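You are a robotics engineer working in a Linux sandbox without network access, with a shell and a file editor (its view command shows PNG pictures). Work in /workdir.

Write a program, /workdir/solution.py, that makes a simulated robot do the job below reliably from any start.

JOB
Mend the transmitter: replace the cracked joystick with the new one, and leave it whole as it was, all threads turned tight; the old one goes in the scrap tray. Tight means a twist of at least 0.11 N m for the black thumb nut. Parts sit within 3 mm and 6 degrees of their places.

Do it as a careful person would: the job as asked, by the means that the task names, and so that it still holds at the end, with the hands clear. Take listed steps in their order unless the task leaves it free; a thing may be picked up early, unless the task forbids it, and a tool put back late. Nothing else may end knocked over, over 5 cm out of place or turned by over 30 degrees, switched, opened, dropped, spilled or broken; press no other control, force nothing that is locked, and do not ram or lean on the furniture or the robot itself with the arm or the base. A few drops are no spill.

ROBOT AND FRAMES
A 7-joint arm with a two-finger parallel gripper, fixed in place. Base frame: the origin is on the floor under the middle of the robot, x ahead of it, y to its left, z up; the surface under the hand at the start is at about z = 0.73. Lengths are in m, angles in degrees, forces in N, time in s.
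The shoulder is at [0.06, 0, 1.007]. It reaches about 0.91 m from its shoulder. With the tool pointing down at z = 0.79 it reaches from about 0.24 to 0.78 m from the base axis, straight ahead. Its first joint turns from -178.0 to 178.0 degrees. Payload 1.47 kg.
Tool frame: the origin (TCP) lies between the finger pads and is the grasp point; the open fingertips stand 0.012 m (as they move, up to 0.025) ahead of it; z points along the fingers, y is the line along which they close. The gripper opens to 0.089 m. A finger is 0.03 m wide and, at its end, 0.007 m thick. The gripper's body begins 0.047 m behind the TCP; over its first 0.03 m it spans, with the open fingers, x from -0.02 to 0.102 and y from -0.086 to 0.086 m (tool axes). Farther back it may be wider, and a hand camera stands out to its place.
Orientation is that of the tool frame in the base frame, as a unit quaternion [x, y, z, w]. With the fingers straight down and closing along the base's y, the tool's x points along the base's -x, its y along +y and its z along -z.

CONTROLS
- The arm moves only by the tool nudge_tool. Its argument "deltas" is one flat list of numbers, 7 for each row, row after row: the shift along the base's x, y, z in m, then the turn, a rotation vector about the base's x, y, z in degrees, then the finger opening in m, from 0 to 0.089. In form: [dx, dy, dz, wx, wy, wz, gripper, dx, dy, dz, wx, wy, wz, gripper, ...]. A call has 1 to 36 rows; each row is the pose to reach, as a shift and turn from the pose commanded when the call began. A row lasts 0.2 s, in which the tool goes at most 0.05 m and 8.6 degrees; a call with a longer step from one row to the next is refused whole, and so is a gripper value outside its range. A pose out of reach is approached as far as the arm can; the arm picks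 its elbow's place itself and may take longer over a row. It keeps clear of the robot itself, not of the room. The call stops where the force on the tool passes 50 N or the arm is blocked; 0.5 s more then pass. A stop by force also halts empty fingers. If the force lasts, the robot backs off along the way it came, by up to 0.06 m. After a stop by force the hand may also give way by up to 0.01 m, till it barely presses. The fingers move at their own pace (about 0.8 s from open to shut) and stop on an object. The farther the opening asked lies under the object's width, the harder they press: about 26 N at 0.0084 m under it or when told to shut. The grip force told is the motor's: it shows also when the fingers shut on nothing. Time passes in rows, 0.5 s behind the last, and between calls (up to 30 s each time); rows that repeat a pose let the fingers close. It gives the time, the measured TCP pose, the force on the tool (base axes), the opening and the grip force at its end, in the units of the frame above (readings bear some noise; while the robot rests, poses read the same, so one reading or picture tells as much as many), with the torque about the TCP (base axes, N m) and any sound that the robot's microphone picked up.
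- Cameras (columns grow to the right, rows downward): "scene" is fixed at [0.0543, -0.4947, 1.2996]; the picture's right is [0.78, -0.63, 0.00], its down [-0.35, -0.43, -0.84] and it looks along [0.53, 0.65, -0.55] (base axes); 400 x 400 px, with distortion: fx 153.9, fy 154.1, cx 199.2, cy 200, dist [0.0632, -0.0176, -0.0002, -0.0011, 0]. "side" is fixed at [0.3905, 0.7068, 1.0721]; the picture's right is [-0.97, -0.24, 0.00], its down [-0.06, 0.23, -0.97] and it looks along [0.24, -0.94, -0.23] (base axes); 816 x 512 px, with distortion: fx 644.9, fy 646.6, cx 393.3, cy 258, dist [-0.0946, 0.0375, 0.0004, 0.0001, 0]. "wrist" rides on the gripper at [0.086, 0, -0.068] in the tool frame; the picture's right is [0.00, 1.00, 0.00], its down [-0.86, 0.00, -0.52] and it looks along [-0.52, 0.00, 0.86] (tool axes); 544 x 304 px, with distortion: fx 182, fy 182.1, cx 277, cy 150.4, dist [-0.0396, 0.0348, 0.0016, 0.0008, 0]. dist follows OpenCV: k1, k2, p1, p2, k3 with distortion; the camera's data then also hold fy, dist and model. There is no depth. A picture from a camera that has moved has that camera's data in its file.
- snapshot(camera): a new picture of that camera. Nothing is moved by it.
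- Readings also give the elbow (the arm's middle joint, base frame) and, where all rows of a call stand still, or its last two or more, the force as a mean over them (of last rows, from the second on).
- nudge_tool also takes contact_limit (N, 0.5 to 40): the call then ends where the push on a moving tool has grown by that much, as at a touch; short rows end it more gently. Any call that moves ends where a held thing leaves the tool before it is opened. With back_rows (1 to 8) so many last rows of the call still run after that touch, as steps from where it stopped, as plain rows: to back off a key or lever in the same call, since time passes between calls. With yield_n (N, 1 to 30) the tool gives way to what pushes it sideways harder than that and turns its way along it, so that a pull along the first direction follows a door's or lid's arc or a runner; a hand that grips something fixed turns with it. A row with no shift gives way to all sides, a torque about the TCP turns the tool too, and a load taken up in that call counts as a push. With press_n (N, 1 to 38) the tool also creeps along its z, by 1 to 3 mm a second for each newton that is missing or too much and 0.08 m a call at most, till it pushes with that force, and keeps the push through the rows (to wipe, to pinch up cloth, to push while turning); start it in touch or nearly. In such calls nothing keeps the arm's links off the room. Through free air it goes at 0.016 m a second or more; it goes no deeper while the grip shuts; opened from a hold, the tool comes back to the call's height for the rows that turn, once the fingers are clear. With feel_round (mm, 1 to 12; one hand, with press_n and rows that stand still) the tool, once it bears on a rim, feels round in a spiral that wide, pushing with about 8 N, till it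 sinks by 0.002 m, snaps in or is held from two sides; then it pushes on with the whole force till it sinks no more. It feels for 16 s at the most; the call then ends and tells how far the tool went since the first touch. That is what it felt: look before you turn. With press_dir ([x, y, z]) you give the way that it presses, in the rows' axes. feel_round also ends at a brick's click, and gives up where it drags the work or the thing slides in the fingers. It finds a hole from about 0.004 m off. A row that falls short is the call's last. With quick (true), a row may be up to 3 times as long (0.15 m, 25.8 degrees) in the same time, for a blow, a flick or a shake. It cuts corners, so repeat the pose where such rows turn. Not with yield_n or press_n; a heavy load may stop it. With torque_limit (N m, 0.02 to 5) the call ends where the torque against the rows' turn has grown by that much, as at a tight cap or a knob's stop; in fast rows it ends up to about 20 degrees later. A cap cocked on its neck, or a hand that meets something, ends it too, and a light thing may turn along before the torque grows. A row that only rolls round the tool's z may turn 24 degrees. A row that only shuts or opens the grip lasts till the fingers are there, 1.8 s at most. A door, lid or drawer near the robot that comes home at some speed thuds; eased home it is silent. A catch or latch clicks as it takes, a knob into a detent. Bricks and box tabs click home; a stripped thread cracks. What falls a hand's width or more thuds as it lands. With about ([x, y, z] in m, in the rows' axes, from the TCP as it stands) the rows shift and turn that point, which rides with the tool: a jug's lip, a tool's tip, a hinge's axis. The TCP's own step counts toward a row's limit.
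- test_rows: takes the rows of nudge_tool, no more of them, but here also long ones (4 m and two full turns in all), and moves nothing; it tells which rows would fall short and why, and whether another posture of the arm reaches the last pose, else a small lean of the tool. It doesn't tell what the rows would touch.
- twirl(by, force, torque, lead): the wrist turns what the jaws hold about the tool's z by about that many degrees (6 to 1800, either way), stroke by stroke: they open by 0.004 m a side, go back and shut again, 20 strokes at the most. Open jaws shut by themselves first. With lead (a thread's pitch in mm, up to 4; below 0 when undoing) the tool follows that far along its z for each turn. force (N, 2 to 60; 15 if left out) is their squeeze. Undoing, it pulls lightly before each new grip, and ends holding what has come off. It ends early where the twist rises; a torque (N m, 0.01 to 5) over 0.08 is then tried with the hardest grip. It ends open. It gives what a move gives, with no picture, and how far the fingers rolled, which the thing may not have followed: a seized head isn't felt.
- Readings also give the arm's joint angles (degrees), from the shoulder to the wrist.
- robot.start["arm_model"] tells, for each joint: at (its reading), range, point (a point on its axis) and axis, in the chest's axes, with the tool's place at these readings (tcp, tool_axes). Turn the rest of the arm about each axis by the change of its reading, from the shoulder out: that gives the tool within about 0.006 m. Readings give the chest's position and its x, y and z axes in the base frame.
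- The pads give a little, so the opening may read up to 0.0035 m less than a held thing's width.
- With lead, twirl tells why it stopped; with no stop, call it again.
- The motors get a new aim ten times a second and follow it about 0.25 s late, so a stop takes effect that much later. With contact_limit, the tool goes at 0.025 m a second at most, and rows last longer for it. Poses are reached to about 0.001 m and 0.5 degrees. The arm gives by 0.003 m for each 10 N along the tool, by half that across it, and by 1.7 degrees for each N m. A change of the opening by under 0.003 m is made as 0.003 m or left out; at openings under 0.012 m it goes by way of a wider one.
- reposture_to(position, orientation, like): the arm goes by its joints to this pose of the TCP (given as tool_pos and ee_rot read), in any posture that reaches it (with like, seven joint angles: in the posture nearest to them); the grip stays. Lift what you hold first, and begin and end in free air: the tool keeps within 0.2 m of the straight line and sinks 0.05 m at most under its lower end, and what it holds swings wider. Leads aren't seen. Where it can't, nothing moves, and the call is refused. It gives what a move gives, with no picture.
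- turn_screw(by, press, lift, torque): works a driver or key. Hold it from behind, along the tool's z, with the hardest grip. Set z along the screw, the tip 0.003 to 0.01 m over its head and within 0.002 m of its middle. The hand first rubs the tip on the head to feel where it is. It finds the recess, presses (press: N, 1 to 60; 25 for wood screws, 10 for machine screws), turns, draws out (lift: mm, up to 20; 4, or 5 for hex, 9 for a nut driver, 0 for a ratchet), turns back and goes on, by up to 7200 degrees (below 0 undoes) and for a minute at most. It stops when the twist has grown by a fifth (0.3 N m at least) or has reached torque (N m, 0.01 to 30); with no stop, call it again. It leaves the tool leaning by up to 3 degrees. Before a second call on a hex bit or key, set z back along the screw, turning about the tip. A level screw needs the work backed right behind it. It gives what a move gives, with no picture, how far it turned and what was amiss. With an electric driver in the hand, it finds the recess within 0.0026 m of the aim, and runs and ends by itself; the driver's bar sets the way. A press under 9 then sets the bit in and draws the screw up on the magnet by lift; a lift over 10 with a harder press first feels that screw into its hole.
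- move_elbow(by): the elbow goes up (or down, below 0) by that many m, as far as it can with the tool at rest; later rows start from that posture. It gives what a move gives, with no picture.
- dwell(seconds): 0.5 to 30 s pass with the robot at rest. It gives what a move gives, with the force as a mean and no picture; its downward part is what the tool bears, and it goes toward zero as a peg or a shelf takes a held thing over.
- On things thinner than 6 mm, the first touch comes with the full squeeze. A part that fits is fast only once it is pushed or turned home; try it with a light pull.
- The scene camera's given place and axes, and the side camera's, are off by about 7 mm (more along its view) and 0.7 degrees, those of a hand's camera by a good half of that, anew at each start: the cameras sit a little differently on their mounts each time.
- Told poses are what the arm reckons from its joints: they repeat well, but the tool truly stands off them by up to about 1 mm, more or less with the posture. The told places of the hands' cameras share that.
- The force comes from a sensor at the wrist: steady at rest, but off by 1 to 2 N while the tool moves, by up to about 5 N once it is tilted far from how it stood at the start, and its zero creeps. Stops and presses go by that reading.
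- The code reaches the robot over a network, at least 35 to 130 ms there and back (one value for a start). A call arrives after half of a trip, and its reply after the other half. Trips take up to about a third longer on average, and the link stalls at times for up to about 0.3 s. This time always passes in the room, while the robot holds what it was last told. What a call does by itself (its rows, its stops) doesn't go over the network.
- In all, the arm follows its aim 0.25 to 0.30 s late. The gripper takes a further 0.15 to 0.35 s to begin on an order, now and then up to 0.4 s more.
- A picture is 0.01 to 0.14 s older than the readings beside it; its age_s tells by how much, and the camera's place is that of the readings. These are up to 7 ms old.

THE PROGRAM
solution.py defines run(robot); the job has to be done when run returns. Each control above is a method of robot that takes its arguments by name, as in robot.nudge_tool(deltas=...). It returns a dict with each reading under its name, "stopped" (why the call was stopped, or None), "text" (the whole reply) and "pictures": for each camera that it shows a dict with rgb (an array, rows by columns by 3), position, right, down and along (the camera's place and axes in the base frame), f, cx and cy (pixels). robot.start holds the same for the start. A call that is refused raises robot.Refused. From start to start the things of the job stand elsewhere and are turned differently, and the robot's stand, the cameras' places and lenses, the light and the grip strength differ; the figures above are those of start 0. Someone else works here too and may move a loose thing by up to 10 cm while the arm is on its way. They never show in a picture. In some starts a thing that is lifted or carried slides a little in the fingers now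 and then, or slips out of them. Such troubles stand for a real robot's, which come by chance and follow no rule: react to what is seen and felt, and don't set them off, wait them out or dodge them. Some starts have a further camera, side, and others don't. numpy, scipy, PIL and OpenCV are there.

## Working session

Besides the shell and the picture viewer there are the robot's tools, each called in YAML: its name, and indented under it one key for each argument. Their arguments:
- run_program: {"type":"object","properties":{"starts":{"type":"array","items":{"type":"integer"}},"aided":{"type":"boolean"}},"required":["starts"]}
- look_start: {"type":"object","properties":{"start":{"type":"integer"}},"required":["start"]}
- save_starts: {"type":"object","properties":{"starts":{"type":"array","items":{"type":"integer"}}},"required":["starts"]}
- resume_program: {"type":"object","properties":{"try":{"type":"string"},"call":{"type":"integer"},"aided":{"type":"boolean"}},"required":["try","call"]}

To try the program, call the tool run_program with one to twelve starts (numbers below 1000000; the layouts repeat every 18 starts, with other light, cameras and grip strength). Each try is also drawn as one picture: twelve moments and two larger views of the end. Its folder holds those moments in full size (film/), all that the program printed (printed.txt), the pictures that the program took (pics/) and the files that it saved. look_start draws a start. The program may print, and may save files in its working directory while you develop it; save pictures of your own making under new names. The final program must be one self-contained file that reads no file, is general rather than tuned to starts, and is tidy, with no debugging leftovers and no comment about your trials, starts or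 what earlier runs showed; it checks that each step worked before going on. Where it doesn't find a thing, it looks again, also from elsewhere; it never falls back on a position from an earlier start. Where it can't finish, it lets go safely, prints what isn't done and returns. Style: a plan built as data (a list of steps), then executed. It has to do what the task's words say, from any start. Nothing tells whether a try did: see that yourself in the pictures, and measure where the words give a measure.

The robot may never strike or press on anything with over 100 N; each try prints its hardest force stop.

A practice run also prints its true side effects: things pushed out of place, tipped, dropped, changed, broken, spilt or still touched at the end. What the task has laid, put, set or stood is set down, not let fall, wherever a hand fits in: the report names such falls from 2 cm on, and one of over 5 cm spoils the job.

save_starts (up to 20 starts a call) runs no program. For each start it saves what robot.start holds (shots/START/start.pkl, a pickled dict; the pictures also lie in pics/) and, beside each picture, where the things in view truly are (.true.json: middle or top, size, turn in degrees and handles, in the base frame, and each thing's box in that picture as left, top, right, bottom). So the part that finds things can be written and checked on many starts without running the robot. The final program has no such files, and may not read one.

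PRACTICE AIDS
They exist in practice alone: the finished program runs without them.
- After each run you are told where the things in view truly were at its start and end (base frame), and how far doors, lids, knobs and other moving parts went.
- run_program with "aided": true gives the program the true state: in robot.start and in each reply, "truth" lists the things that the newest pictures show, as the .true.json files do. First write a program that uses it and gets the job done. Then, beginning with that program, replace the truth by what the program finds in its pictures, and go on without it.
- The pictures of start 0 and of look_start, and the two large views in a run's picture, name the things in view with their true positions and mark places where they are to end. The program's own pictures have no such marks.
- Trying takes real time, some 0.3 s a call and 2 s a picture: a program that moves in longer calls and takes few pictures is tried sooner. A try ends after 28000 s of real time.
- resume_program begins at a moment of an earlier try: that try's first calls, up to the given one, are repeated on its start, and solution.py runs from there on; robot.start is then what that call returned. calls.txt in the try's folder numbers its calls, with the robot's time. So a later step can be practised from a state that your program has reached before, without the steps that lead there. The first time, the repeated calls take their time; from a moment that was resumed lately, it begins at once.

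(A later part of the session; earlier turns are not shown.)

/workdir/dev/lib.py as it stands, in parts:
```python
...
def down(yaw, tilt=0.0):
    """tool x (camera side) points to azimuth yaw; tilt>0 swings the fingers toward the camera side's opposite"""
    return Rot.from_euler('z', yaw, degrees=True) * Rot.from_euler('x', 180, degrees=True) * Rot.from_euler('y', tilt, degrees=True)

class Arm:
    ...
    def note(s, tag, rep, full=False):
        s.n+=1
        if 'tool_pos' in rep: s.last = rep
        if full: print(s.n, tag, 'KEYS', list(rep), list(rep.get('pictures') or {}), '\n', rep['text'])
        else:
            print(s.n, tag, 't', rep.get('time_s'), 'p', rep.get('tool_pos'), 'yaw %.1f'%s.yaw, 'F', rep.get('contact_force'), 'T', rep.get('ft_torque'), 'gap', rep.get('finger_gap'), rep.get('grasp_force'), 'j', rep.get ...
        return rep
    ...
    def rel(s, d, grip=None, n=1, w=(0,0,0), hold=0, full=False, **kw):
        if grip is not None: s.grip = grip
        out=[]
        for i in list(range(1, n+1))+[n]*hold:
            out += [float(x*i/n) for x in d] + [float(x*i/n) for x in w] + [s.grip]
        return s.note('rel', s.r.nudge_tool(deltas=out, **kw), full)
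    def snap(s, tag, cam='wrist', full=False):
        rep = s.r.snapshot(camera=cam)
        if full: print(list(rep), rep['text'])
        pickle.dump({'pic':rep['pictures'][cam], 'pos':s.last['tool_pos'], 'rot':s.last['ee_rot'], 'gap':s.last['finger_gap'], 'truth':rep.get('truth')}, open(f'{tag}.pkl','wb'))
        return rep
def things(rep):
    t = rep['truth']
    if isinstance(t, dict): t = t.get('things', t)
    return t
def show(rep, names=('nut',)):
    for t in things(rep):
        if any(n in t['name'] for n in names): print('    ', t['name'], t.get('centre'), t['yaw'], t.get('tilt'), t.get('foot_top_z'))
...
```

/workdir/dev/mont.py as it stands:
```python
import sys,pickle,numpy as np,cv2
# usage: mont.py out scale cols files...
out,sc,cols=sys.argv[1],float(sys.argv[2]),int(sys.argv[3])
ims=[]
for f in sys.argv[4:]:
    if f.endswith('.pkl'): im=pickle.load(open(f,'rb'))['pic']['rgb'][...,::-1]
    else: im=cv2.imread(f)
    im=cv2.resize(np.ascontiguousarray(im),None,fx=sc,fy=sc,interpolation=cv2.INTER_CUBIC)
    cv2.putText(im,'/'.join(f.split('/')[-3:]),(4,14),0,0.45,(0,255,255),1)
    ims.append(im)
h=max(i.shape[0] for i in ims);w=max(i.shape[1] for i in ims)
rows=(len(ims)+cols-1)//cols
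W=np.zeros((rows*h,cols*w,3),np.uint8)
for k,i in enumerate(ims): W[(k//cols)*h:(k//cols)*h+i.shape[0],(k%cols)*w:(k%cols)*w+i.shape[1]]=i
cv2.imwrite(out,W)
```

View /workdir/a.png

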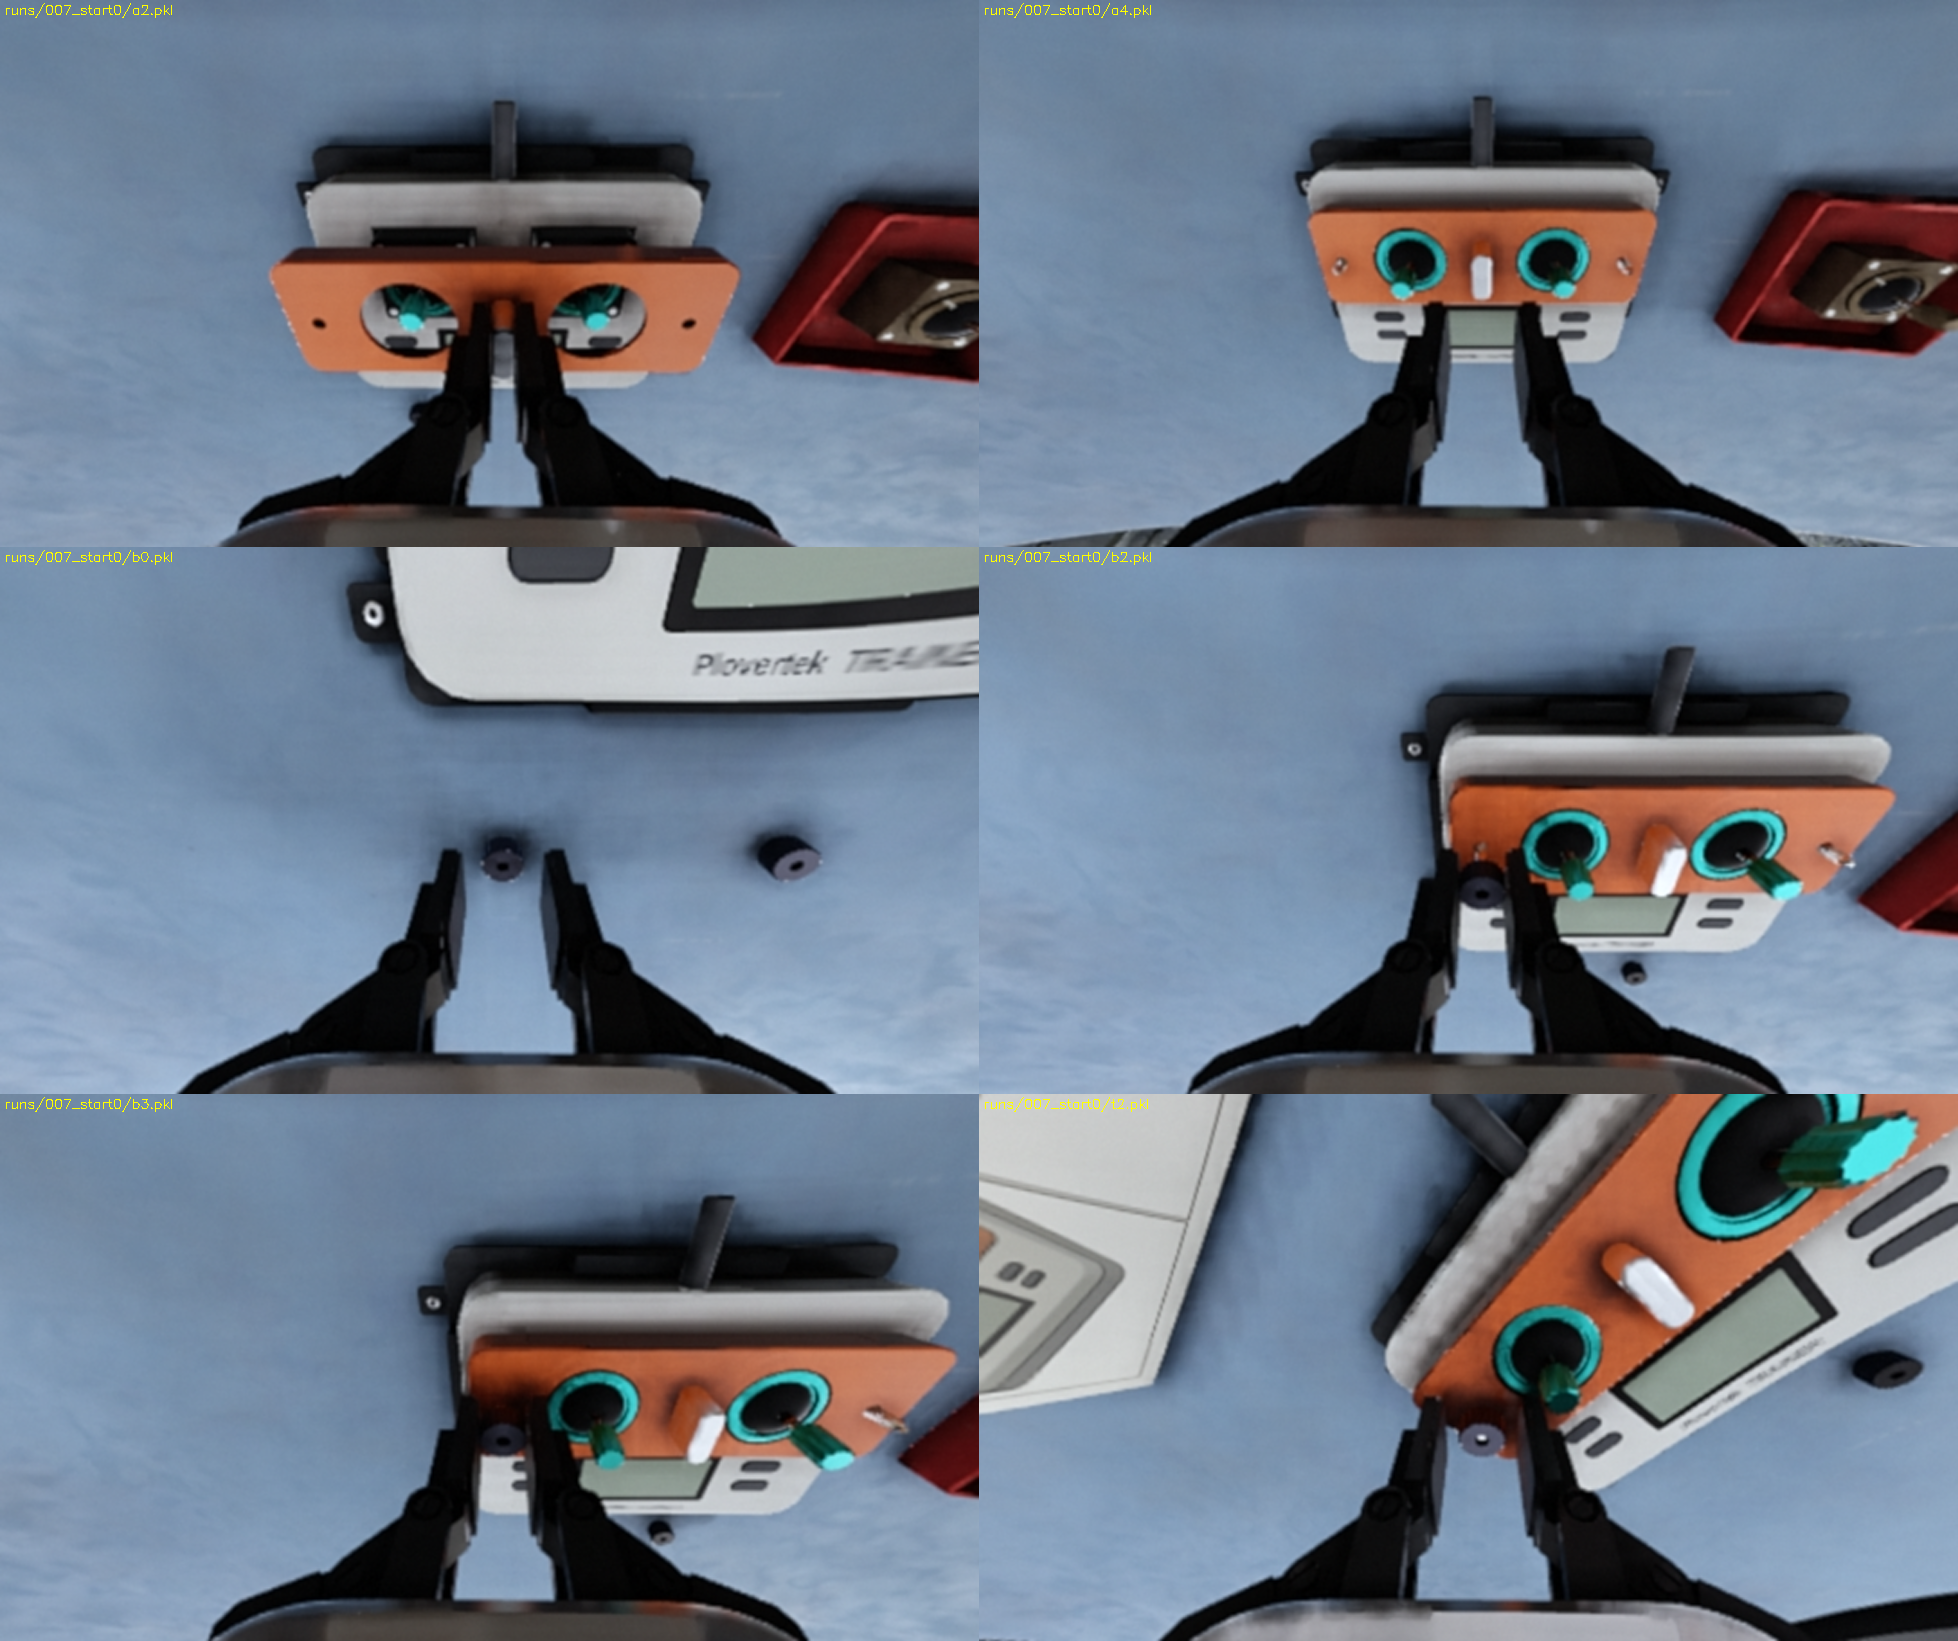

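resume_program:
  try: "006_start0"
  call: 128
  aided: true

```text
start 0: the program ran to its end; ended at 513 s after 5 calls; force stops 0; side effects: trainer left is still touched; picture: runs/008_start0/film.png
truly, at the start (base frame, m): new joystick middle [0.68, 0.195, 0.758], turned 114.0 degrees; joystick middle [0.622, -0.048, 0.782], turned -90.0 degrees; orange face plate middle [0.622, -0.01, 0.785], turned -90.0 degrees; black thumb nut middle [0.622, 0.065, 0.789], turned -90.0 degrees; black thumb nut middle [0.622, -0.085, 0.789], turned -90.0 degrees; cracked joystick middle [0.622, 0.028, 0.782], turned -90.0 degrees; scrap tray inside top [0.585, -0.265, 0.733], turned -95.0 degrees; scrap tray middle [0.585, -0.265, 0.742], turned -95.0 degrees; grey transmitter middle [0.616, -0.01, 0.765], turned -90.0 degrees
truly, at the end (base frame, m): new joystick middle [0.42, 0.554, 1.048], turned 91.0 degrees; joystick middle [0.622, -0.048, 0.782], turned -90.0 degrees; orange face plate middle [0.381, -0.01, 0.745], turned -90.0 degrees; black thumb nut middle [0.46, 0.06, 0.736], turned 88.0 degrees; black thumb nut middle [0.461, -0.06, 0.736], turned -95.0 degrees; cracked joystick middle [0.586, -0.265, 0.761], turned -95.0 degrees; scrap tray inside top [0.585, -0.265, 0.733], turned -95.0 degrees
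1 go t 509.2 p [0.4994, 0.2502, 0.9504] yaw 90.0 F [0.3, 0.8, -0.5] T [-0.15, 0.05, 0.01] gap 0.046 25.5 j [0.5, 8.8, 30.9, 110.6, -5.3, 61.9, -56.4]  
2 go t 512.0 p [0.4507, 0.4499, 1.0502] yaw 88.4 F [-0.3, 0.8, -0.7] T [-0.04, 0.04, -0.04] gap 0.046 25.9 j [-1.9, 6.8, 36.3, 123.1, 101.8, 55.0, -130.2]  
3 go t 513.3 p [0.4204, 0.5404, 1.0492] yaw 90.9 F [-0.6, 0.9, -0.2] T [-0.1, 0.04, -0.08] gap 0.046 25.7 j [5.3, 15.5, 44.4, 114.4, 107.4, 39.3, -134.3]
```

```bash
cd /workdir; R=runs/008_start0; python3 dev/mont.py a.png 1.2 2 $R/u0.pkl $R/u1.pkl
```

```text
(no output)
```

View /workdir/a.png

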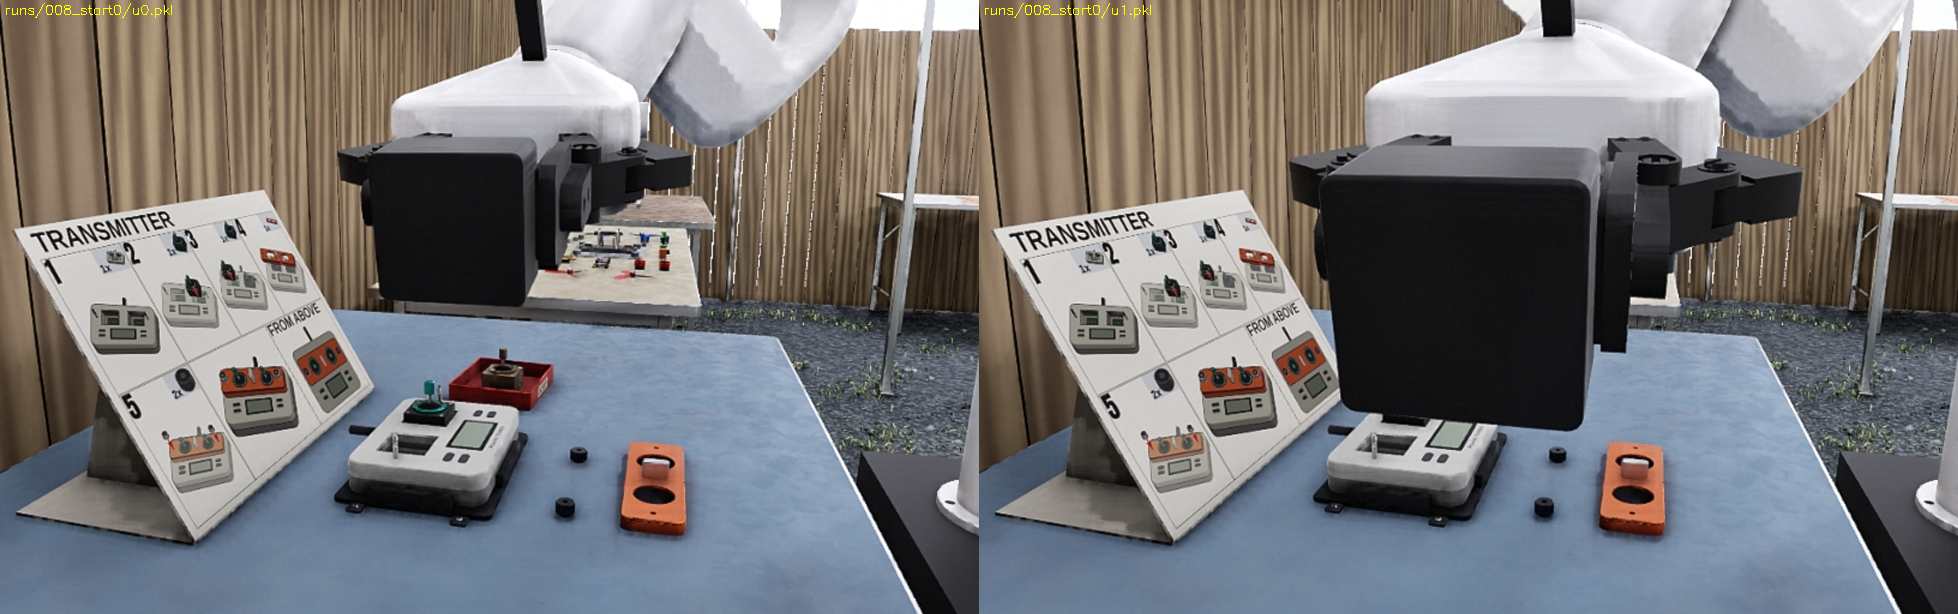

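```bash
cd /workdir; python3 - <<'E'
import pickle,numpy as np,glob,json
from scipy.spatial.transform import Rotation as Rot
for s in (0,1,2,6,9,17):
    d=pickle.load(open(f'shots/{s}/start.pkl','rb')); m=d['arm_model']; P=np.array(m['point'])
    print(s,P[0],np.linalg.norm(P[3]-P[1]),np.linalg.norm(P[5]-P[3]),np.linalg.norm(P[6]-P[5]),np.linalg.norm(np.array(m['tcp'])-P[6]), d['pictures']['scene']['position'], d['pictures']['side']['position'])
for f in sorted(glob.glob('runs/006_start0/*.pkl')):
    d=pickle.load(open(f,'rb')); p=d['pic']
    if p['rgb'].shape[0]!=304: continue
    R=Rot.from_quat(d['rot']).as_matrix()
    Rc=np.array([p['right'],p['down'],p['along']]).T
    print(f[-6:],np.round(R.T@(p['position']-np.array(d['pos'])),4),np.round(Rot.from_matrix(R.T@Rc).as_euler('ZYX',degrees=True),2),p['age_s'], p['position'], p['right'])
E
cat > dev/e8.py <<'E'
def run(robot):
    a = Arm(robot); a.grip=0.0
    a.rel([0,0,0],0.028,hold=3)
    a.rel([0,0,0],0.0,hold=2)
    print('back')
    for k in range(6):
        a.rel([0,0,0],w=(0,0,5),hold=1)
    show(a.snap('x'))
    print('fwd')
    for k in range(26):
        r=a.rel([0,0,0],w=(0,0,-5),hold=1)
        ex=[ (k,v) for k,v in r.items() if k not in ('text','truth','pictures','time_s','tool_pos','ee_rot','contact_force','mean force','ft_torque','finger_gap','grasp_force','joint angles','elbow','chest position','chest axes','stopped',"joints allow a turn about the tool's z of")]
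        if ex: print(ex)
        if k%3==2: show(a.snap('x'))
E
cat dev/lib.py dev/e8.py > solution.py; tail -3 runs/007_start0/calls.txt
```

```text
0 [0.06 0.   0.  ] 0.29766442515020164 0.35110056963781755 0.12322633647073991 0.14980003337783337 [ 0.0543 -0.4947  1.2996] [0.3905 0.7068 1.0721]
1 [0.06 0.   0.  ] 0.29768281777758016 0.35116846384605777 0.12331528696799922 0.14980006675565935 [ 0.0547 -0.6481  1.4577] [0.8714 0.2725 1.1778]
2 [0.06 0.   0.  ] 0.2977131169431404 0.35108886339501 0.12317373908427072 0.1498 [ 0.0553 -0.6484  1.4581] [-0.2705 -0.3541  1.1292]
6 [0.06 0.   0.  ] 0.2976224117905102 0.3511387332664968 0.123210957304941 0.14980013351128896 [ 0.2181 -0.6486  1.4563] [-0.3212 -0.7802  1.2614]
9 [0.06 0.   0.  ] 0.29768490052402724 0.35124568324749555 0.12320978045593622 0.14980000000000002 [0.2217 0.4926 1.4612] [0.7652 0.1933 1.1325]
17 [0.06 0.   0.  ] 0.2976283084654415 0.3511375371560267 0.12330312242599537 0.14980136848507092 [ 0.2237 -0.6475  1.4573] [-0.2749 -0.7876  1.1927]
a0.pkl [ 0.0865 -0.     -0.0677] [ 9.000e+01  2.000e-02 -3.121e+01] 0.033 [0.6215 0.113  0.8622] [ 1.     -0.0029 -0.0038]
a1.pkl [ 0.0865 -0.     -0.0676] [ 8.999e+01  4.000e-02 -3.122e+01] 0.022 [0.6216 0.113  0.8625] [ 1.     -0.0027 -0.0036]
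a2.pkl [ 0.0863 -0.0001 -0.0676] [ 9.000e+01  6.000e-02 -3.122e+01] 0.017 [0.6215 0.1129 0.8682] [ 1.     -0.0028 -0.0032]
a3.pkl [ 0.0864 -0.0002 -0.0678] [ 9.000e+01  8.000e-02 -3.123e+01] 0.037 [0.6218 0.1135 0.8887] [ 1.     -0.0028 -0.0028]
a4.pkl [ 0.0865 -0.0002 -0.068 ] [ 8.998e+01  4.000e-02 -3.121e+01] 0.027 [0.6215 0.1131 0.939 ] [ 1.     -0.0024 -0.0036]
a5.pkl [ 0.0861  0.     -0.0676] [ 9.001e+01 -1.000e-02 -3.123e+01] 0.02 [ 0.5942 -0.1779  0.8526] [ 0.9957 -0.092  -0.0071]
a6.pkl [ 0.0863 -0.0001 -0.0679] [ 9.000e+01  3.000e-02 -3.117e+01] 0.015 [ 0.594  -0.1784  0.8411] [ 0.9957 -0.0918 -0.0063]
a7.pkl [ 0.0863  0.0001 -0.068 ] [ 9.000e+01 -2.000e-02 -3.111e+01] 0.022 [ 0.5933 -0.1778  0.9214] [ 0.9958 -0.0919 -0.0057]
b0.pkl [ 0.0864  0.     -0.068 ] [ 8.995e+01  4.000e-02 -3.115e+01] 0.028 [0.6213 0.1135 0.9281] [ 1.e+00  9.e-04 -6.e-04]
b1.pkl [ 0.0862 -0.0004 -0.0675] [ 8.995e+01 -6.000e-02 -3.117e+01] 0.019 [0.621  0.1132 0.8969] [ 1.0e+00  9.0e-04 -2.5e-03]
b2.pkl [ 0.0865  0.0001 -0.0678] [ 8.998e+01 -3.000e-02 -3.116e+01] 0.042 [0.6445 0.2744 0.9292] [ 0.9128  0.4084 -0.0016]
b3.pkl [ 0.0868 -0.     -0.0676] [ 8.996e+01 -1.000e-02 -3.124e+01] 0.015 [0.6438 0.2745 0.8654] [9.126e-01 4.087e-01 3.000e-04]
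b4.pkl [ 0.0866 -0.0002 -0.0675] [ 8.998e+01 -1.000e-02 -3.118e+01] 0.033 [0.6451 0.2739 0.8394] [ 0.9128  0.4084 -0.0023]
b5.pkl [ 0.0865 -0.     -0.0678] [ 9.000e+01 -3.000e-02 -3.113e+01] 0.022 [0.6451 0.2738 0.8393] [ 0.9129  0.4081 -0.0016]
b6.pkl [ 0.0867  0.0001 -0.0681] [ 9.001e+01  4.000e-02 -3.114e+01] 0.044 [0.6451 0.2737 0.9287] [ 0.913   0.4079 -0.0031]
b7.pkl [ 0.0864 -0.0001 -0.068 ] [ 8.999e+01  2.000e-02 -3.118e+01] 0.027 [0.6205 0.1145 0.9284] [ 1.     -0.0013  0.006 ]
b8.pkl [ 0.0866 -0.0001 -0.0682] [ 8.998e+01  7.000e-02 -3.118e+01] 0.029 [0.6207 0.1137 0.8877] [ 1.     -0.0011  0.004 ]
b9.pkl [ 0.0865 -0.     -0.0678] [ 9.000e+01  3.000e-02 -3.114e+01] 0.034 [0.6218 0.1136 0.8632] [ 1.     -0.0015  0.0034]
c0.pkl [ 0.0865  0.0001 -0.0678] [ 9.000e+01 -3.000e-02 -3.114e+01] 0.037 [0.6221 0.1138 0.863 ] [ 1.     -0.0014  0.0022]
c1.pkl [ 0.0864  0.0001 -0.0678] [ 9.002e+01 -2.000e-02 -3.119e+01] 0.028 [0.6207 0.1141 0.9186] [ 1.     -0.0018  0.0038]
175 690.6 s snapshot
176 723.8 s twirl
177 723.8 s snapshot
```

resume_program:
  try: "007_start0"
  call: 176
  aided: true

```text
start 0: the program ran to its end; ended at 760 s after 43 calls; force stops 0; side effects: trainer nut0 is still touched; picture: runs/009_start0/film.png
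truly, at the start (base frame, m): new joystick middle [0.68, 0.195, 0.758], turned 114.0 degrees; joystick middle [0.622, -0.048, 0.782], turned -90.0 degrees; orange face plate middle [0.622, -0.01, 0.785], turned -90.0 degrees; black thumb nut middle [0.622, 0.065, 0.789], turned -90.0 degrees; black thumb nut middle [0.622, -0.085, 0.789], turned -90.0 degrees; cracked joystick middle [0.622, 0.028, 0.782], turned -90.0 degrees; scrap tray inside top [0.585, -0.265, 0.733], turned -95.0 degrees; scrap tray middle [0.585, -0.265, 0.742], turned -95.0 degrees; grey transmitter middle [0.616, -0.01, 0.765], turned -90.0 degrees
truly, at the end (base frame, m): new joystick middle [0.623, 0.027, 0.782], turned 89.0 degrees; joystick middle [0.622, -0.048, 0.782], turned -91.0 degrees; orange face plate middle [0.622, -0.01, 0.785], turned -91.0 degrees; black thumb nut middle [0.623, 0.065, 0.789], turned 50.0 degrees; black thumb nut middle [0.461, -0.06, 0.736], turned -95.0 degrees; cracked joystick middle [0.586, -0.265, 0.761], turned -95.0 degrees; scrap tray inside top [0.585, -0.265, 0.733], turned -95.0 degrees; grey transmitter middle [0.616, -0.01, 0.765], turned -91.0 degrees; transmitter leaflet middle [0.851, -0.013, 0.863], turned -90.0 degrees; scrap tray middle [0.585, -0.265, 0.742], turned -95.0 degrees
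 gap 0.0177 25.8 j [19.3, 29.4, -14.6, 105.2, 10.8, 46.0, 89.6]  
23 rel t 748.3 p [0.6219, 0.0645, 0.8115] yaw -95.5 F [0.0, 0.9, 0.4] T [-0.11, 0.0, 0.02] gap 0.0177 26.3 j [20.2, 29.5, -15.5, 105.2, 11.4, 46.1, 94.3]  
     black thumb nut [0.622, 0.065, 0.789] 52.0 0 [0.783, 0.796]
     black thumb nut [0.461, -0.06, 0.736] -95.0 0 [0.73, 0.743]
24 rel t 749.3 p [0.6218, 0.0642, 0.8115] yaw -100.8 F [-1.0, 0.3, 0.6] T [-0.08, -0.03, -0.03] gap 0.0173 26.2 j [21.1, 29.7, -16.5, 105.1, 12.0, 46.2, 99.2]  
25 rel t 750.4 p [0.6218, 0.0645, 0.8115] yaw -105.3 F [0.6, 0.7, -0.2] T [-0.09, 0.08, 0.12] gap 0.0163 26.0 j [21.9, 29.8, -17.3, 105.1, 12.5, 46.3, 103.3]  
26 rel t 751.4 p [0.6222, 0.0644, 0.8115] yaw -110.3 F [1.1, 0.1, -0.1] T [-0.06, -0.04, 0.23] gap 0.0173 26.1 j [22.7, 29.9, -18.3, 105.0, 13.2, 46.3, 107.9]  
     black thumb nut [0.623, 0.065, 0.789] 52.0 0 [0.783, 0.796]
     black thumb nut [0.461, -0.06, 0.736] -95.0 0 [0.73, 0.743]
27 rel t 752.4 p [0.6223, 0.0644, 0.8115] yaw -115.2 F [1.3, -0.3, 0.3] T [0.01, 0.09, 0.14] gap 0.0177 26.1 j [23.5, 30.1, -19.2, 105.1, 13.8, 46.3, 112.5]  
28 rel t 753.4 p [0.6223, 0.0648, 0.8115] yaw -120.3 F [2.2, 1.0, 0.4] T [-0.07, -0.02, 0.19] gap 0.0177 25.7 j [24.4, 30.1, -20.1, 105.3, 14.4, 46.1, 117.2]  
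29 rel t 754.4 p [0.6219, 0.0642, 0.8115] yaw -125.3 F [0.4, 0.2, 0.8] T [-0.11, -0.07, 0.13] gap 0.0181 25.9 j [25.3, 30.2, -21.1, 105.4, 15.1, 46.1, 121.7]  
     black thumb nut [0.623, 0.065, 0.789] 51.0 0 [0.783, 0.796]
     black thumb nut [0.461, -0.06, 0.736] -95.0 0 [0.73, 0.743]
30 rel t 755.5 p [0.6219, 0.0644, 0.8115] yaw -130.6 F [-0.4, -0.1, 0.6] T [0.0, 0.08, 0.14] gap 0.0181 26.0 j [26.2, 30.4, -22.1, 105.4, 15.7, 46.2, 126.7]  
31 rel t 756.5 p [0.6218, 0.0644, 0.8115] yaw -135.3 F [-0.2, -0.2, 0.0] T [0.04, 0.07, 0.08] gap 0.0181 25.6 j [27.0, 30.5, -23.0, 105.3, 16.3, 46.3, 131.0]  
32 rel t 757.5 p [0.6219, 0.0646, 0.8114] yaw -140.8 F [0.9, 0.4, 0.3] T [0.04, 0.06, 0.01] gap 0.0177 26.3 j [27.9, 30.7, -24.0, 105.3, 17.0, 46.4, 136.0]  
     black thumb nut [0.623, 0.065, 0.789] 50.0 0 [0.783, 0.796]
     black thumb nut [0.461, -0.06, 0.736] -95.0 0 [0.73, 0.743]
33 rel t 758.6 p [0.6215, 0.0646, 0.8114] yaw -145.9 F [-0.7, 0.3, 0.3] T [-0.06, -0.04, 0.0] gap 0.0173 26.3 j [29.0, 30.8, -25.2, 105.6, 17.4, 46.2, 141.0]  
34 rel t 759.6 p [0.6214, 0.0644, 0.8114] yaw -150.6 F [-0.3, 0.7, 0.0] T [-0.04, 0.02, 0.06] gap 0.0167 26.0 j [29.8, 31.0, -26.1, 105.5, 18.1, 46.4, 145.3]
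```

```bash
cd /workdir; R=runs/009_start0; grep -v 0.461 $R/printed.txt | cut -c1-140 | head -40
```

```text
1 rel t 725.2 p [0.6216, 0.0644, 0.8116] yaw -50.8 F [0.3, 0.1, 0.1] T [-0.05, 0.04, 0.03] gap 0.0279 0.1 j [12.6, 29.1, -7.2, 104.6, 6.2, 4
2 rel t 726.8 p [0.6216, 0.0644, 0.8116] yaw -50.9 F [0.4, 0.1, 0.2] T [0.0, 0.01, 0.05] gap 0.0167 25.5 j [12.6, 29.1, -7.2, 104.6, 6.1, 46
back
3 rel t 727.8 p [0.6216, 0.0644, 0.8116] yaw -46.0 F [1.2, 0.9, 0.1] T [-0.13, 0.15, -0.06] gap 0.0167 26.1 j [11.9, 29.2, -6.3, 104.4, 5.5,
4 rel t 728.8 p [0.6217, 0.0644, 0.8116] yaw -40.7 F [0.0, -0.1, 0.5] T [-0.07, 0.06, -0.02] gap 0.0167 25.7 j [11.0, 29.2, -5.3, 104.3, 4.9
5 rel t 729.8 p [0.6217, 0.0644, 0.8116] yaw -35.7 F [0.7, 0.1, 0.3] T [-0.07, 0.09, 0.02] gap 0.0167 25.8 j [10.3, 29.2, -4.5, 104.1, 4.2, 
6 rel t 730.8 p [0.6217, 0.0645, 0.8116] yaw -30.8 F [-0.1, 0.0, 0.1] T [-0.01, -0.02, -0.03] gap 0.0167 25.7 j [9.5, 29.2, -3.6, 104.1, 3.6
7 rel t 731.8 p [0.6218, 0.0645, 0.8116] yaw -25.7 F [0.7, 0.7, -0.1] T [-0.09, 0.01, 0.0] gap 0.0167 26.1 j [8.7, 29.2, -2.7, 104.0, 2.9, 4
8 rel t 732.9 p [0.6218, 0.0646, 0.8116] yaw -20.6 F [0.8, 0.1, 0.1] T [0.01, 0.06, 0.0] gap 0.0167 26.0 j [8.0, 29.3, -1.8, 103.9, 2.2, 47.
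     black thumb nut [0.621, 0.065, 0.789] 91.0 0 [0.783, 0.796]
fwd
9 rel t 733.9 p [0.6217, 0.0644, 0.8116] yaw -25.5 F [-0.4, -0.3, 0.1] T [0.04, -0.01, 0.05] gap 0.0167 25.6 j [8.6, 29.0, -2.6, 104.4, 3.1,
10 rel t 734.9 p [0.6217, 0.0644, 0.8116] yaw -30.7 F [0.1, -0.1, 0.0] T [-0.04, 0.02, 0.03] gap 0.0167 25.9 j [9.4, 29.0, -3.5, 104.5, 3.6,
11 rel t 736.0 p [0.6217, 0.0644, 0.8116] yaw -35.6 F [-0.2, 0.5, 0.2] T [-0.06, 0.02, 0.06] gap 0.0167 26.1 j [10.3, 29.0, -4.5, 104.5, 4.2
     black thumb nut [0.621, 0.065, 0.789] 76.0 0 [0.783, 0.796]
12 rel t 737.0 p [0.6217, 0.0644, 0.8116] yaw -40.3 F [0.9, -0.1, 0.0] T [-0.04, 0.02, 0.08] gap 0.0163 26.4 j [11.1, 29.0, -5.4, 104.6, 4.7
13 rel t 738.0 p [0.6217, 0.0644, 0.8116] yaw -45.5 F [-0.7, 0.6, 0.8] T [-0.11, 0.03, 0.1] gap 0.0167 26.2 j [11.9, 29.1, -6.3, 104.6, 5.3,
14 rel t 739.0 p [0.6218, 0.0644, 0.8116] yaw -50.3 F [1.4, 0.1, -0.3] T [-0.12, -0.09, 0.11] gap 0.0167 26.3 j [12.8, 29.1, -7.2, 104.7, 5.
     black thumb nut [0.622, 0.065, 0.789] 64.0 0 [0.783, 0.796]
15 rel t 740.1 p [0.622, 0.0645, 0.8116] yaw -55.3 F [-0.3, 0.3, 0.6] T [-0.08, -0.01, 0.18] gap 0.0167 25.5 j [13.6, 29.2, -8.1, 104.6, 6.4
16 rel t 741.1 p [0.6221, 0.0646, 0.8115] yaw -60.3 F [-0.2, 0.3, 0.8] T [-0.09, 0.1, 0.15] gap 0.0167 25.7 j [14.4, 29.2, -9.0, 104.7, 7.0,
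17 rel t 742.1 p [0.6221, 0.0648, 0.8115] yaw -65.2 F [0.7, 0.6, 0.5] T [0.0, 0.07, 0.16] gap 0.0173 25.9 j [15.0, 29.0, -9.8, 105.1, 8.0, 4
     black thumb nut [0.622, 0.065, 0.789] 53.0 0 [0.783, 0.796]
18 rel t 743.2 p [0.622, 0.065, 0.8115] yaw -70.4 F [2.2, 2.0, 0.0] T [-0.02, 0.1, 0.15] gap 0.0177 25.8 j [15.9, 29.0, -10.7, 105.3, 8.6, 4
19 rel t 744.2 p [0.6221, 0.0653, 0.8114] yaw -75.5 F [2.9, 1.9, -0.1] T [-0.02, -0.02, 0.2] gap 0.0181 25.9 j [17.0, 29.1, -11.8, 105.2, 8.
20 rel t 745.2 p [0.6222, 0.0649, 0.8114] yaw -80.5 F [3.6, 2.0, -0.1] T [-0.06, 0.09, 0.15] gap 0.0181 25.6 j [17.5, 29.2, -12.6, 105.2, 9.
     black thumb nut [0.622, 0.065, 0.789] 52.0 0 [0.783, 0.796]
21 rel t 746.2 p [0.622, 0.0646, 0.8115] yaw -85.4 F [2.1, 2.0, 0.2] T [-0.1, -0.08, 0.1] gap 0.0181 26.0 j [18.3, 29.2, -13.5, 105.4, 10.5,
22 rel t 747.3 p [0.6219, 0.0642, 0.8115] yaw -90.5 F [0.2, -0.1, 0.2] T [-0.04, 0.04, 0.04] gap 0.0177 25.8 j [19.3, 29.4, -14.6, 105.2, 10
23 rel t 748.3 p [0.6219, 0.0645, 0.8115] yaw -95.5 F [0.0, 0.9, 0.4] T [-0.11, 0.0, 0.02] gap 0.0177 26.3 j [20.2, 29.5, -15.5, 105.2, 11.4
     black thumb nut [0.622, 0.065, 0.789] 52.0 0 [0.783, 0.796]
24 rel t 749.3 p [0.6218, 0.0642, 0.8115] yaw -100.8 F [-1.0, 0.3, 0.6] T [-0.08, -0.03, -0.03] gap 0.0173 26.2 j [21.1, 29.7, -16.5, 105.1,
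25 rel t 750.4 p [0.6218, 0.0645, 0.8115] yaw -105.3 F [0.6, 0.7, -0.2] T [-0.09, 0.08, 0.12] gap 0.0163 26.0 j [21.9, 29.8, -17.3, 105.1, 1
26 rel t 751.4 p [0.6222, 0.0644, 0.8115] yaw -110.3 F [1.1, 0.1, -0.1] T [-0.06, -0.04, 0.23] gap 0.0173 26.1 j [22.7, 29.9, -18.3, 105.0, 
     black thumb nut [0.623, 0.065, 0.789] 52.0 0 [0.783, 0.796]
27 rel t 752.4 p [0.6223, 0.0644, 0.8115] yaw -115.2 F [1.3, -0.3, 0.3] T [0.01, 0.09, 0.14] gap 0.0177 26.1 j [23.5, 30.1, -19.2, 105.1, 13
28 rel t 753.4 p [0.6223, 0.0648, 0.8115] yaw -120.3 F [2.2, 1.0, 0.4] T [-0.07, -0.02, 0.19] gap 0.0177 25.7 j [24.4, 30.1, -20.1, 105.3, 1
29 rel t 754.4 p [0.6219, 0.0642, 0.8115] yaw -125.3 F [0.4, 0.2, 0.8] T [-0.11, -0.07, 0.13] gap 0.0181 25.9 j [25.3, 30.2, -21.1, 105.4, 1
     black thumb nut [0.623, 0.065, 0.789] 51.0 0 [0.783, 0.796]
30 rel t 755.5 p [0.6219, 0.0644, 0.8115] yaw -130.6 F [-0.4, -0.1, 0.6] T [0.0, 0.08, 0.14] gap 0.0181 26.0 j [26.2, 30.4, -22.1, 105.4, 15
```

```bash
cd /workdir; cat > dev/e9.py <<'E'
def run(robot):
    a = Arm(robot); a.grip=0.0
    for tq in (0.15,0.2,0.2,0.25,0.3,0.4,0.6,1.0):
        r=a.note('twirl %.2f'%tq, robot.twirl(by=180, force=30, lead=0.8, torque=tq))
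        print([ (k,v) for k,v in r.items() if k not in ('text','truth','pictures','time_s','tool_pos','ee_rot','contact_force','mean force','ft_torque','finger_gap','grasp_force','joint angles','elbow','chest position','chest axes','stopped',"joints allow a turn about the tool's z of")])
        show(a.snap('x'),('nut','grey'))
E
cat dev/lib.py dev/e9.py > solution.py
```

```text
(no output)
```

resume_program:
  try: "007_start0"
  call: 176
  aided: true

```text
start 0: the program ran to its end; ended at 865 s after 16 calls; force stops 0; side effects: none; picture: runs/010_start0/film.png
truly, at the start (base frame, m): new joystick middle [0.68, 0.195, 0.758], turned 114.0 degrees; joystick middle [0.622, -0.048, 0.782], turned -90.0 degrees; orange face plate middle [0.622, -0.01, 0.785], turned -90.0 degrees; black thumb nut middle [0.622, 0.065, 0.789], turned -90.0 degrees; black thumb nut middle [0.622, -0.085, 0.789], turned -90.0 degrees; cracked joystick middle [0.622, 0.028, 0.782], turned -90.0 degrees; scrap tray inside top [0.585, -0.265, 0.733], turned -95.0 degrees; scrap tray middle [0.585, -0.265, 0.742], turned -95.0 degrees; grey transmitter middle [0.616, -0.01, 0.765], turned -90.0 degrees
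truly, at the end (base frame, m): new joystick middle [0.623, 0.028, 0.782], turned 89.0 degrees; joystick middle [0.622, -0.048, 0.782], turned -91.0 degrees; orange face plate middle [0.622, -0.01, 0.785], turned -90.0 degrees; black thumb nut middle [0.623, 0.065, 0.789], turned 46.0 degrees; black thumb nut middle [0.461, -0.06, 0.736], turned -95.0 degrees; cracked joystick middle [0.586, -0.265, 0.761], turned -95.0 degrees; scrap tray inside top [0.585, -0.265, 0.733], turned -95.0 degrees; grey transmitter middle [0.616, -0.01, 0.765], turned -90.0 degrees; transmitter leaflet middle [0.851, -0.013, 0.863], turned -90.0 degrees; scrap tray middle [0.585, -0.265, 0.742], turned -95.0 degrees
16, -0.01, 0.765] -90.0 0 [0.736, 0.794]
3 twirl 0.20 t 761.1 p [0.6223, 0.065, 0.8116] yaw -63.1 F [0.4, 0.5, -0.1] T [-0.1, 0.04, 0.03] gap 0.026 0.0 j [14.8, 29.4, -9.5, 104.4, 7.4, 46.8, 64.5] STOP the twist at the wrist rose to the torque asked for
[('fingers rolled', 1.0), ('strokes', 2)]
     black thumb nut [0.623, 0.065, 0.789] 52.0 0 [0.783, 0.796]
     black thumb nut [0.461, -0.06, 0.736] -95.0 0 [0.73, 0.743]
     grey transmitter [0.616, -0.01, 0.765] -91.0 0 [0.736, 0.794]
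4 twirl 0.25 t 788.4 p [0.6227, 0.065, 0.8117] yaw -62.7 F [0.1, 0.1, 0.1] T [-0.05, -0.01, 0.02] gap 0.026 0.1 j [14.6, 29.4, -9.4, 104.4, 7.7, 46.7, 63.7]  
[('fingers rolled', 180.0), ('strokes', 4)]
     black thumb nut [0.623, 0.065, 0.789] 50.0 0 [0.783, 0.796]
     black thumb nut [0.461, -0.06, 0.736] -95.0 0 [0.73, 0.743]
     grey transmitter [0.616, -0.01, 0.765] -91.0 0 [0.736, 0.794]
5 twirl 0.30 t 808.6 p [0.6221, 0.0654, 0.8121] yaw -62.3 F [-0.1, 0.3, 0.2] T [-0.07, -0.02, 0.02] gap 0.026 0.2 j [14.7, 29.3, -9.4, 104.4, 7.9, 46.8, 63.3]  
[('fingers rolled', 180.0), ('strokes', 3)]
     black thumb nut [0.623, 0.065, 0.789] 49.0 0 [0.783, 0.796]
     black thumb nut [0.461, -0.06, 0.736] -95.0 0 [0.73, 0.743]
     grey transmitter [0.616, -0.01, 0.765] -91.0 0 [0.736, 0.794]
6 twirl 0.40 t 828.0 p [0.6223, 0.065, 0.8118] yaw -62.3 F [0.0, 0.2, -0.5] T [-0.06, -0.01, 0.03] gap 0.026 0.0 j [14.5, 29.3, -9.4, 104.5, 8.2, 46.7, 63.0]  
[('fingers rolled', 180.0), ('strokes', 3)]
     black thumb nut [0.623, 0.065, 0.789] 48.0 0 [0.783, 0.796]
     black thumb nut [0.461, -0.06, 0.736] -95.0 0 [0.73, 0.743]
     grey transmitter [0.616, -0.01, 0.765] -91.0 0 [0.736, 0.794]
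7 twirl 0.60 t 846.4 p [0.6224, 0.0651, 0.8122] yaw -62.4 F [-0.5, 0.3, -0.3] T [-0.07, -0.09, 0.03] gap 0.026 0.0 j [14.4, 29.6, -9.3, 103.9, 8.3, 47.5, 62.9]  
[('fingers rolled', 180.0), ('strokes', 3)]
     black thumb nut [0.623, 0.065, 0.789] 47.0 0 [0.783, 0.796]
     black thumb nut [0.461, -0.06, 0.736] -95.0 0 [0.73, 0.743]
     grey transmitter [0.616, -0.01, 0.765] -91.0 0 [0.736, 0.794]
8 twirl 1.00 t 864.6 p [0.6223, 0.0651, 0.8123] yaw -62.4 F [0.0, 0.0, 0.0] T [-0.03, -0.02, 0.02] gap 0.026 0.0 j [14.5, 29.6, -9.5, 103.9, 8.3, 47.5, 63.0]  
[('fingers rolled', 180.0), ('strokes', 3)]
     black thumb nut [0.623, 0.065, 0.789] 46.0 0 [0.783, 0.796]
     black thumb nut [0.461, -0.06, 0.736] -95.0 0 [0.73, 0.743]
     grey transmitter [0.616, -0.01, 0.765] -90.0 0 [0.736, 0.794]
```

```bash
cd /workdir; R=runs/010_start0; grep -v 0.461 $R/printed.txt | sed 's/j \[[^]]*\]//' | cut -c1-240 | head -60
```

```text
1 twirl 0.15 t 736.0 p [0.622, 0.0641, 0.8116] yaw -55.2 F [0.5, 0.2, -0.4] T [-0.06, 0.06, 0.03] gap 0.026 0.1  STOP the twist at the wrist rose to the torque asked for
[('fingers rolled', 1.0), ('strokes', 2)]
     black thumb nut [0.622, 0.065, 0.789] 57.0 0 [0.783, 0.796]
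     grey transmitter [0.616, -0.01, 0.765] -90.0 0 [0.736, 0.794]
2 twirl 0.20 t 748.6 p [0.6227, 0.0646, 0.8116] yaw -60.8 F [0.3, 0.0, 0.0] T [-0.03, 0.03, 0.03] gap 0.026 0.2  STOP the twist at the wrist rose to the torque asked for
[('fingers rolled', 1.0), ('strokes', 2)]
     black thumb nut [0.623, 0.065, 0.789] 53.0 0 [0.783, 0.796]
     grey transmitter [0.616, -0.01, 0.765] -90.0 0 [0.736, 0.794]
3 twirl 0.20 t 761.1 p [0.6223, 0.065, 0.8116] yaw -63.1 F [0.4, 0.5, -0.1] T [-0.1, 0.04, 0.03] gap 0.026 0.0  STOP the twist at the wrist rose to the torque asked for
[('fingers rolled', 1.0), ('strokes', 2)]
     black thumb nut [0.623, 0.065, 0.789] 52.0 0 [0.783, 0.796]
     grey transmitter [0.616, -0.01, 0.765] -91.0 0 [0.736, 0.794]
4 twirl 0.25 t 788.4 p [0.6227, 0.065, 0.8117] yaw -62.7 F [0.1, 0.1, 0.1] T [-0.05, -0.01, 0.02] gap 0.026 0.1   
[('fingers rolled', 180.0), ('strokes', 4)]
     black thumb nut [0.623, 0.065, 0.789] 50.0 0 [0.783, 0.796]
     grey transmitter [0.616, -0.01, 0.765] -91.0 0 [0.736, 0.794]
5 twirl 0.30 t 808.6 p [0.6221, 0.0654, 0.8121] yaw -62.3 F [-0.1, 0.3, 0.2] T [-0.07, -0.02, 0.02] gap 0.026 0.2   
[('fingers rolled', 180.0), ('strokes', 3)]
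     black thumb nut [0.623, 0.065, 0.789] 49.0 0 [0.783, 0.796]
     grey transmitter [0.616, -0.01, 0.765] -91.0 0 [0.736, 0.794]
6 twirl 0.40 t 828.0 p [0.6223, 0.065, 0.8118] yaw -62.3 F [0.0, 0.2, -0.5] T [-0.06, -0.01, 0.03] gap 0.026 0.0   
[('fingers rolled', 180.0), ('strokes', 3)]
     black thumb nut [0.623, 0.065, 0.789] 48.0 0 [0.783, 0.796]
     grey transmitter [0.616, -0.01, 0.765] -91.0 0 [0.736, 0.794]
7 twirl 0.60 t 846.4 p [0.6224, 0.0651, 0.8122] yaw -62.4 F [-0.5, 0.3, -0.3] T [-0.07, -0.09, 0.03] gap 0.026 0.0   
[('fingers rolled', 180.0), ('strokes', 3)]
     black thumb nut [0.623, 0.065, 0.789] 47.0 0 [0.783, 0.796]
     grey transmitter [0.616, -0.01, 0.765] -91.0 0 [0.736, 0.794]
8 twirl 1.00 t 864.6 p [0.6223, 0.0651, 0.8123] yaw -62.4 F [0.0, 0.0, 0.0] T [-0.03, -0.02, 0.02] gap 0.026 0.0   
[('fingers rolled', 180.0), ('strokes', 3)]
     black thumb nut [0.623, 0.065, 0.789] 46.0 0 [0.783, 0.796]
     grey transmitter [0.616, -0.01, 0.765] -90.0 0 [0.736, 0.794]
```

```bash
cd /workdir; cat > dev/e10.py <<'E'
def wrap(a): return (a+180)%360-180
def az(p): return math.degrees(math.atan2(p[1],p[0]-0.06))
def mv(a,p,yaw,tilt,grip=0.089):
    """unwrapped yaw move"""
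    p0=a.pos; R0=a.rot
    y0=az(p0)+wrap(a.yaw-az(p0)); y1=az(p)+wrap(yaw-az(p))
    t0=math.degrees(math.asin(R0.as_matrix()[2,0]))
    n=max(1,math.ceil(np.linalg.norm(np.array(p)-p0)/0.04),math.ceil(math.hypot(y1-y0,tilt-t0)/8))
    rows=[]
    for i in range(1,n+1):
        s=i/n
        w=(down(y0+(y1-y0)*s,t0+(tilt-t0)*s)*R0.inv()).as_rotvec(degrees=True)
        rows+=[float(x) for x in (np.array(p)-p0)*s]+[float(x) for x in w]+[grip]
    a.note('mv',a.r.nudge_tool(deltas=rows))
def run(robot):
    a = Arm(robot)
    T={t['name']:t for t in things(robot.start)}
    pl=T['orange face plate']; c=np.array(pl['centre']); c[2]=0; A=az(c)
    def polar(r,azim,z): return [0.06+r*math.cos(math.radians(azim)),r*math.sin(math.radians(azim)),z]
    a.note('rp',robot.reposture_to(position=polar(0.40,A-22,1.05),orientation=list(map(float,down(A-22,31).as_quat())),like=[A-22,-20,0,120,0,90,0]))
    T.update({t['name']:t for t in things(a.snap('s0'))})
    mv(a,polar(0.40,A+22,1.05),A+22,31); T.update({t['name']:t for t in things(a.snap('s1'))})
    Y=pl['yaw']+90
    v=np.array([math.cos(math.radians(Y)),math.sin(math.radians(Y)),0]); u=np.array([v[1],-v[0],0])
    Z=np.array([0,0,1.0])
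    mv(a,c-0.09*v+0.88*Z,Y,25); a.snap('c0')
    mv(a,c-0.02*v+0.02*u+0.87*Z,Y+90,0); a.snap('c1')
    mv(a,c-0.00*v+0.845*Z,Y+135,0); a.snap('c2')
    mv(a,c-0.00*v+0.845*Z,Y+45,0); a.snap('c3')
    mv(a,c-0.03*v+0.86*Z,Y,0); a.snap('c4')
    mv(a,c-0.02*v-0.02*u+0.87*Z,Y-90,0); a.snap('c5')
    mv(a,c-0.00*v+0.845*Z,Y-135,0); a.snap('c6')
    mv(a,c-0.05*v+0.9*Z,Y,0)
    for name,tag in (('new joystick','j'),('scrap tray inside','t')):
        t=T[name]; p=np.array(t.get('centre',t.get('top'))); p[2]=0; B=az(p)
        e=np.array([math.cos(math.radians(B)),math.sin(math.radians(B)),0])
        mv(a,p-0.07*e+0.88*Z,B,20); a.snap(tag+'0')
        if tag=='j':
            mv(a,p-0.025*e+0.82*Z,B,20); a.snap(tag+'1')
            mv(a,p-0.07*e+0.88*Z,B,20)
    pickle.dump(T,open('T.pkl','wb'))
E
cat dev/lib.py dev/e10.py > solution.py
```

```text
(no output)
```

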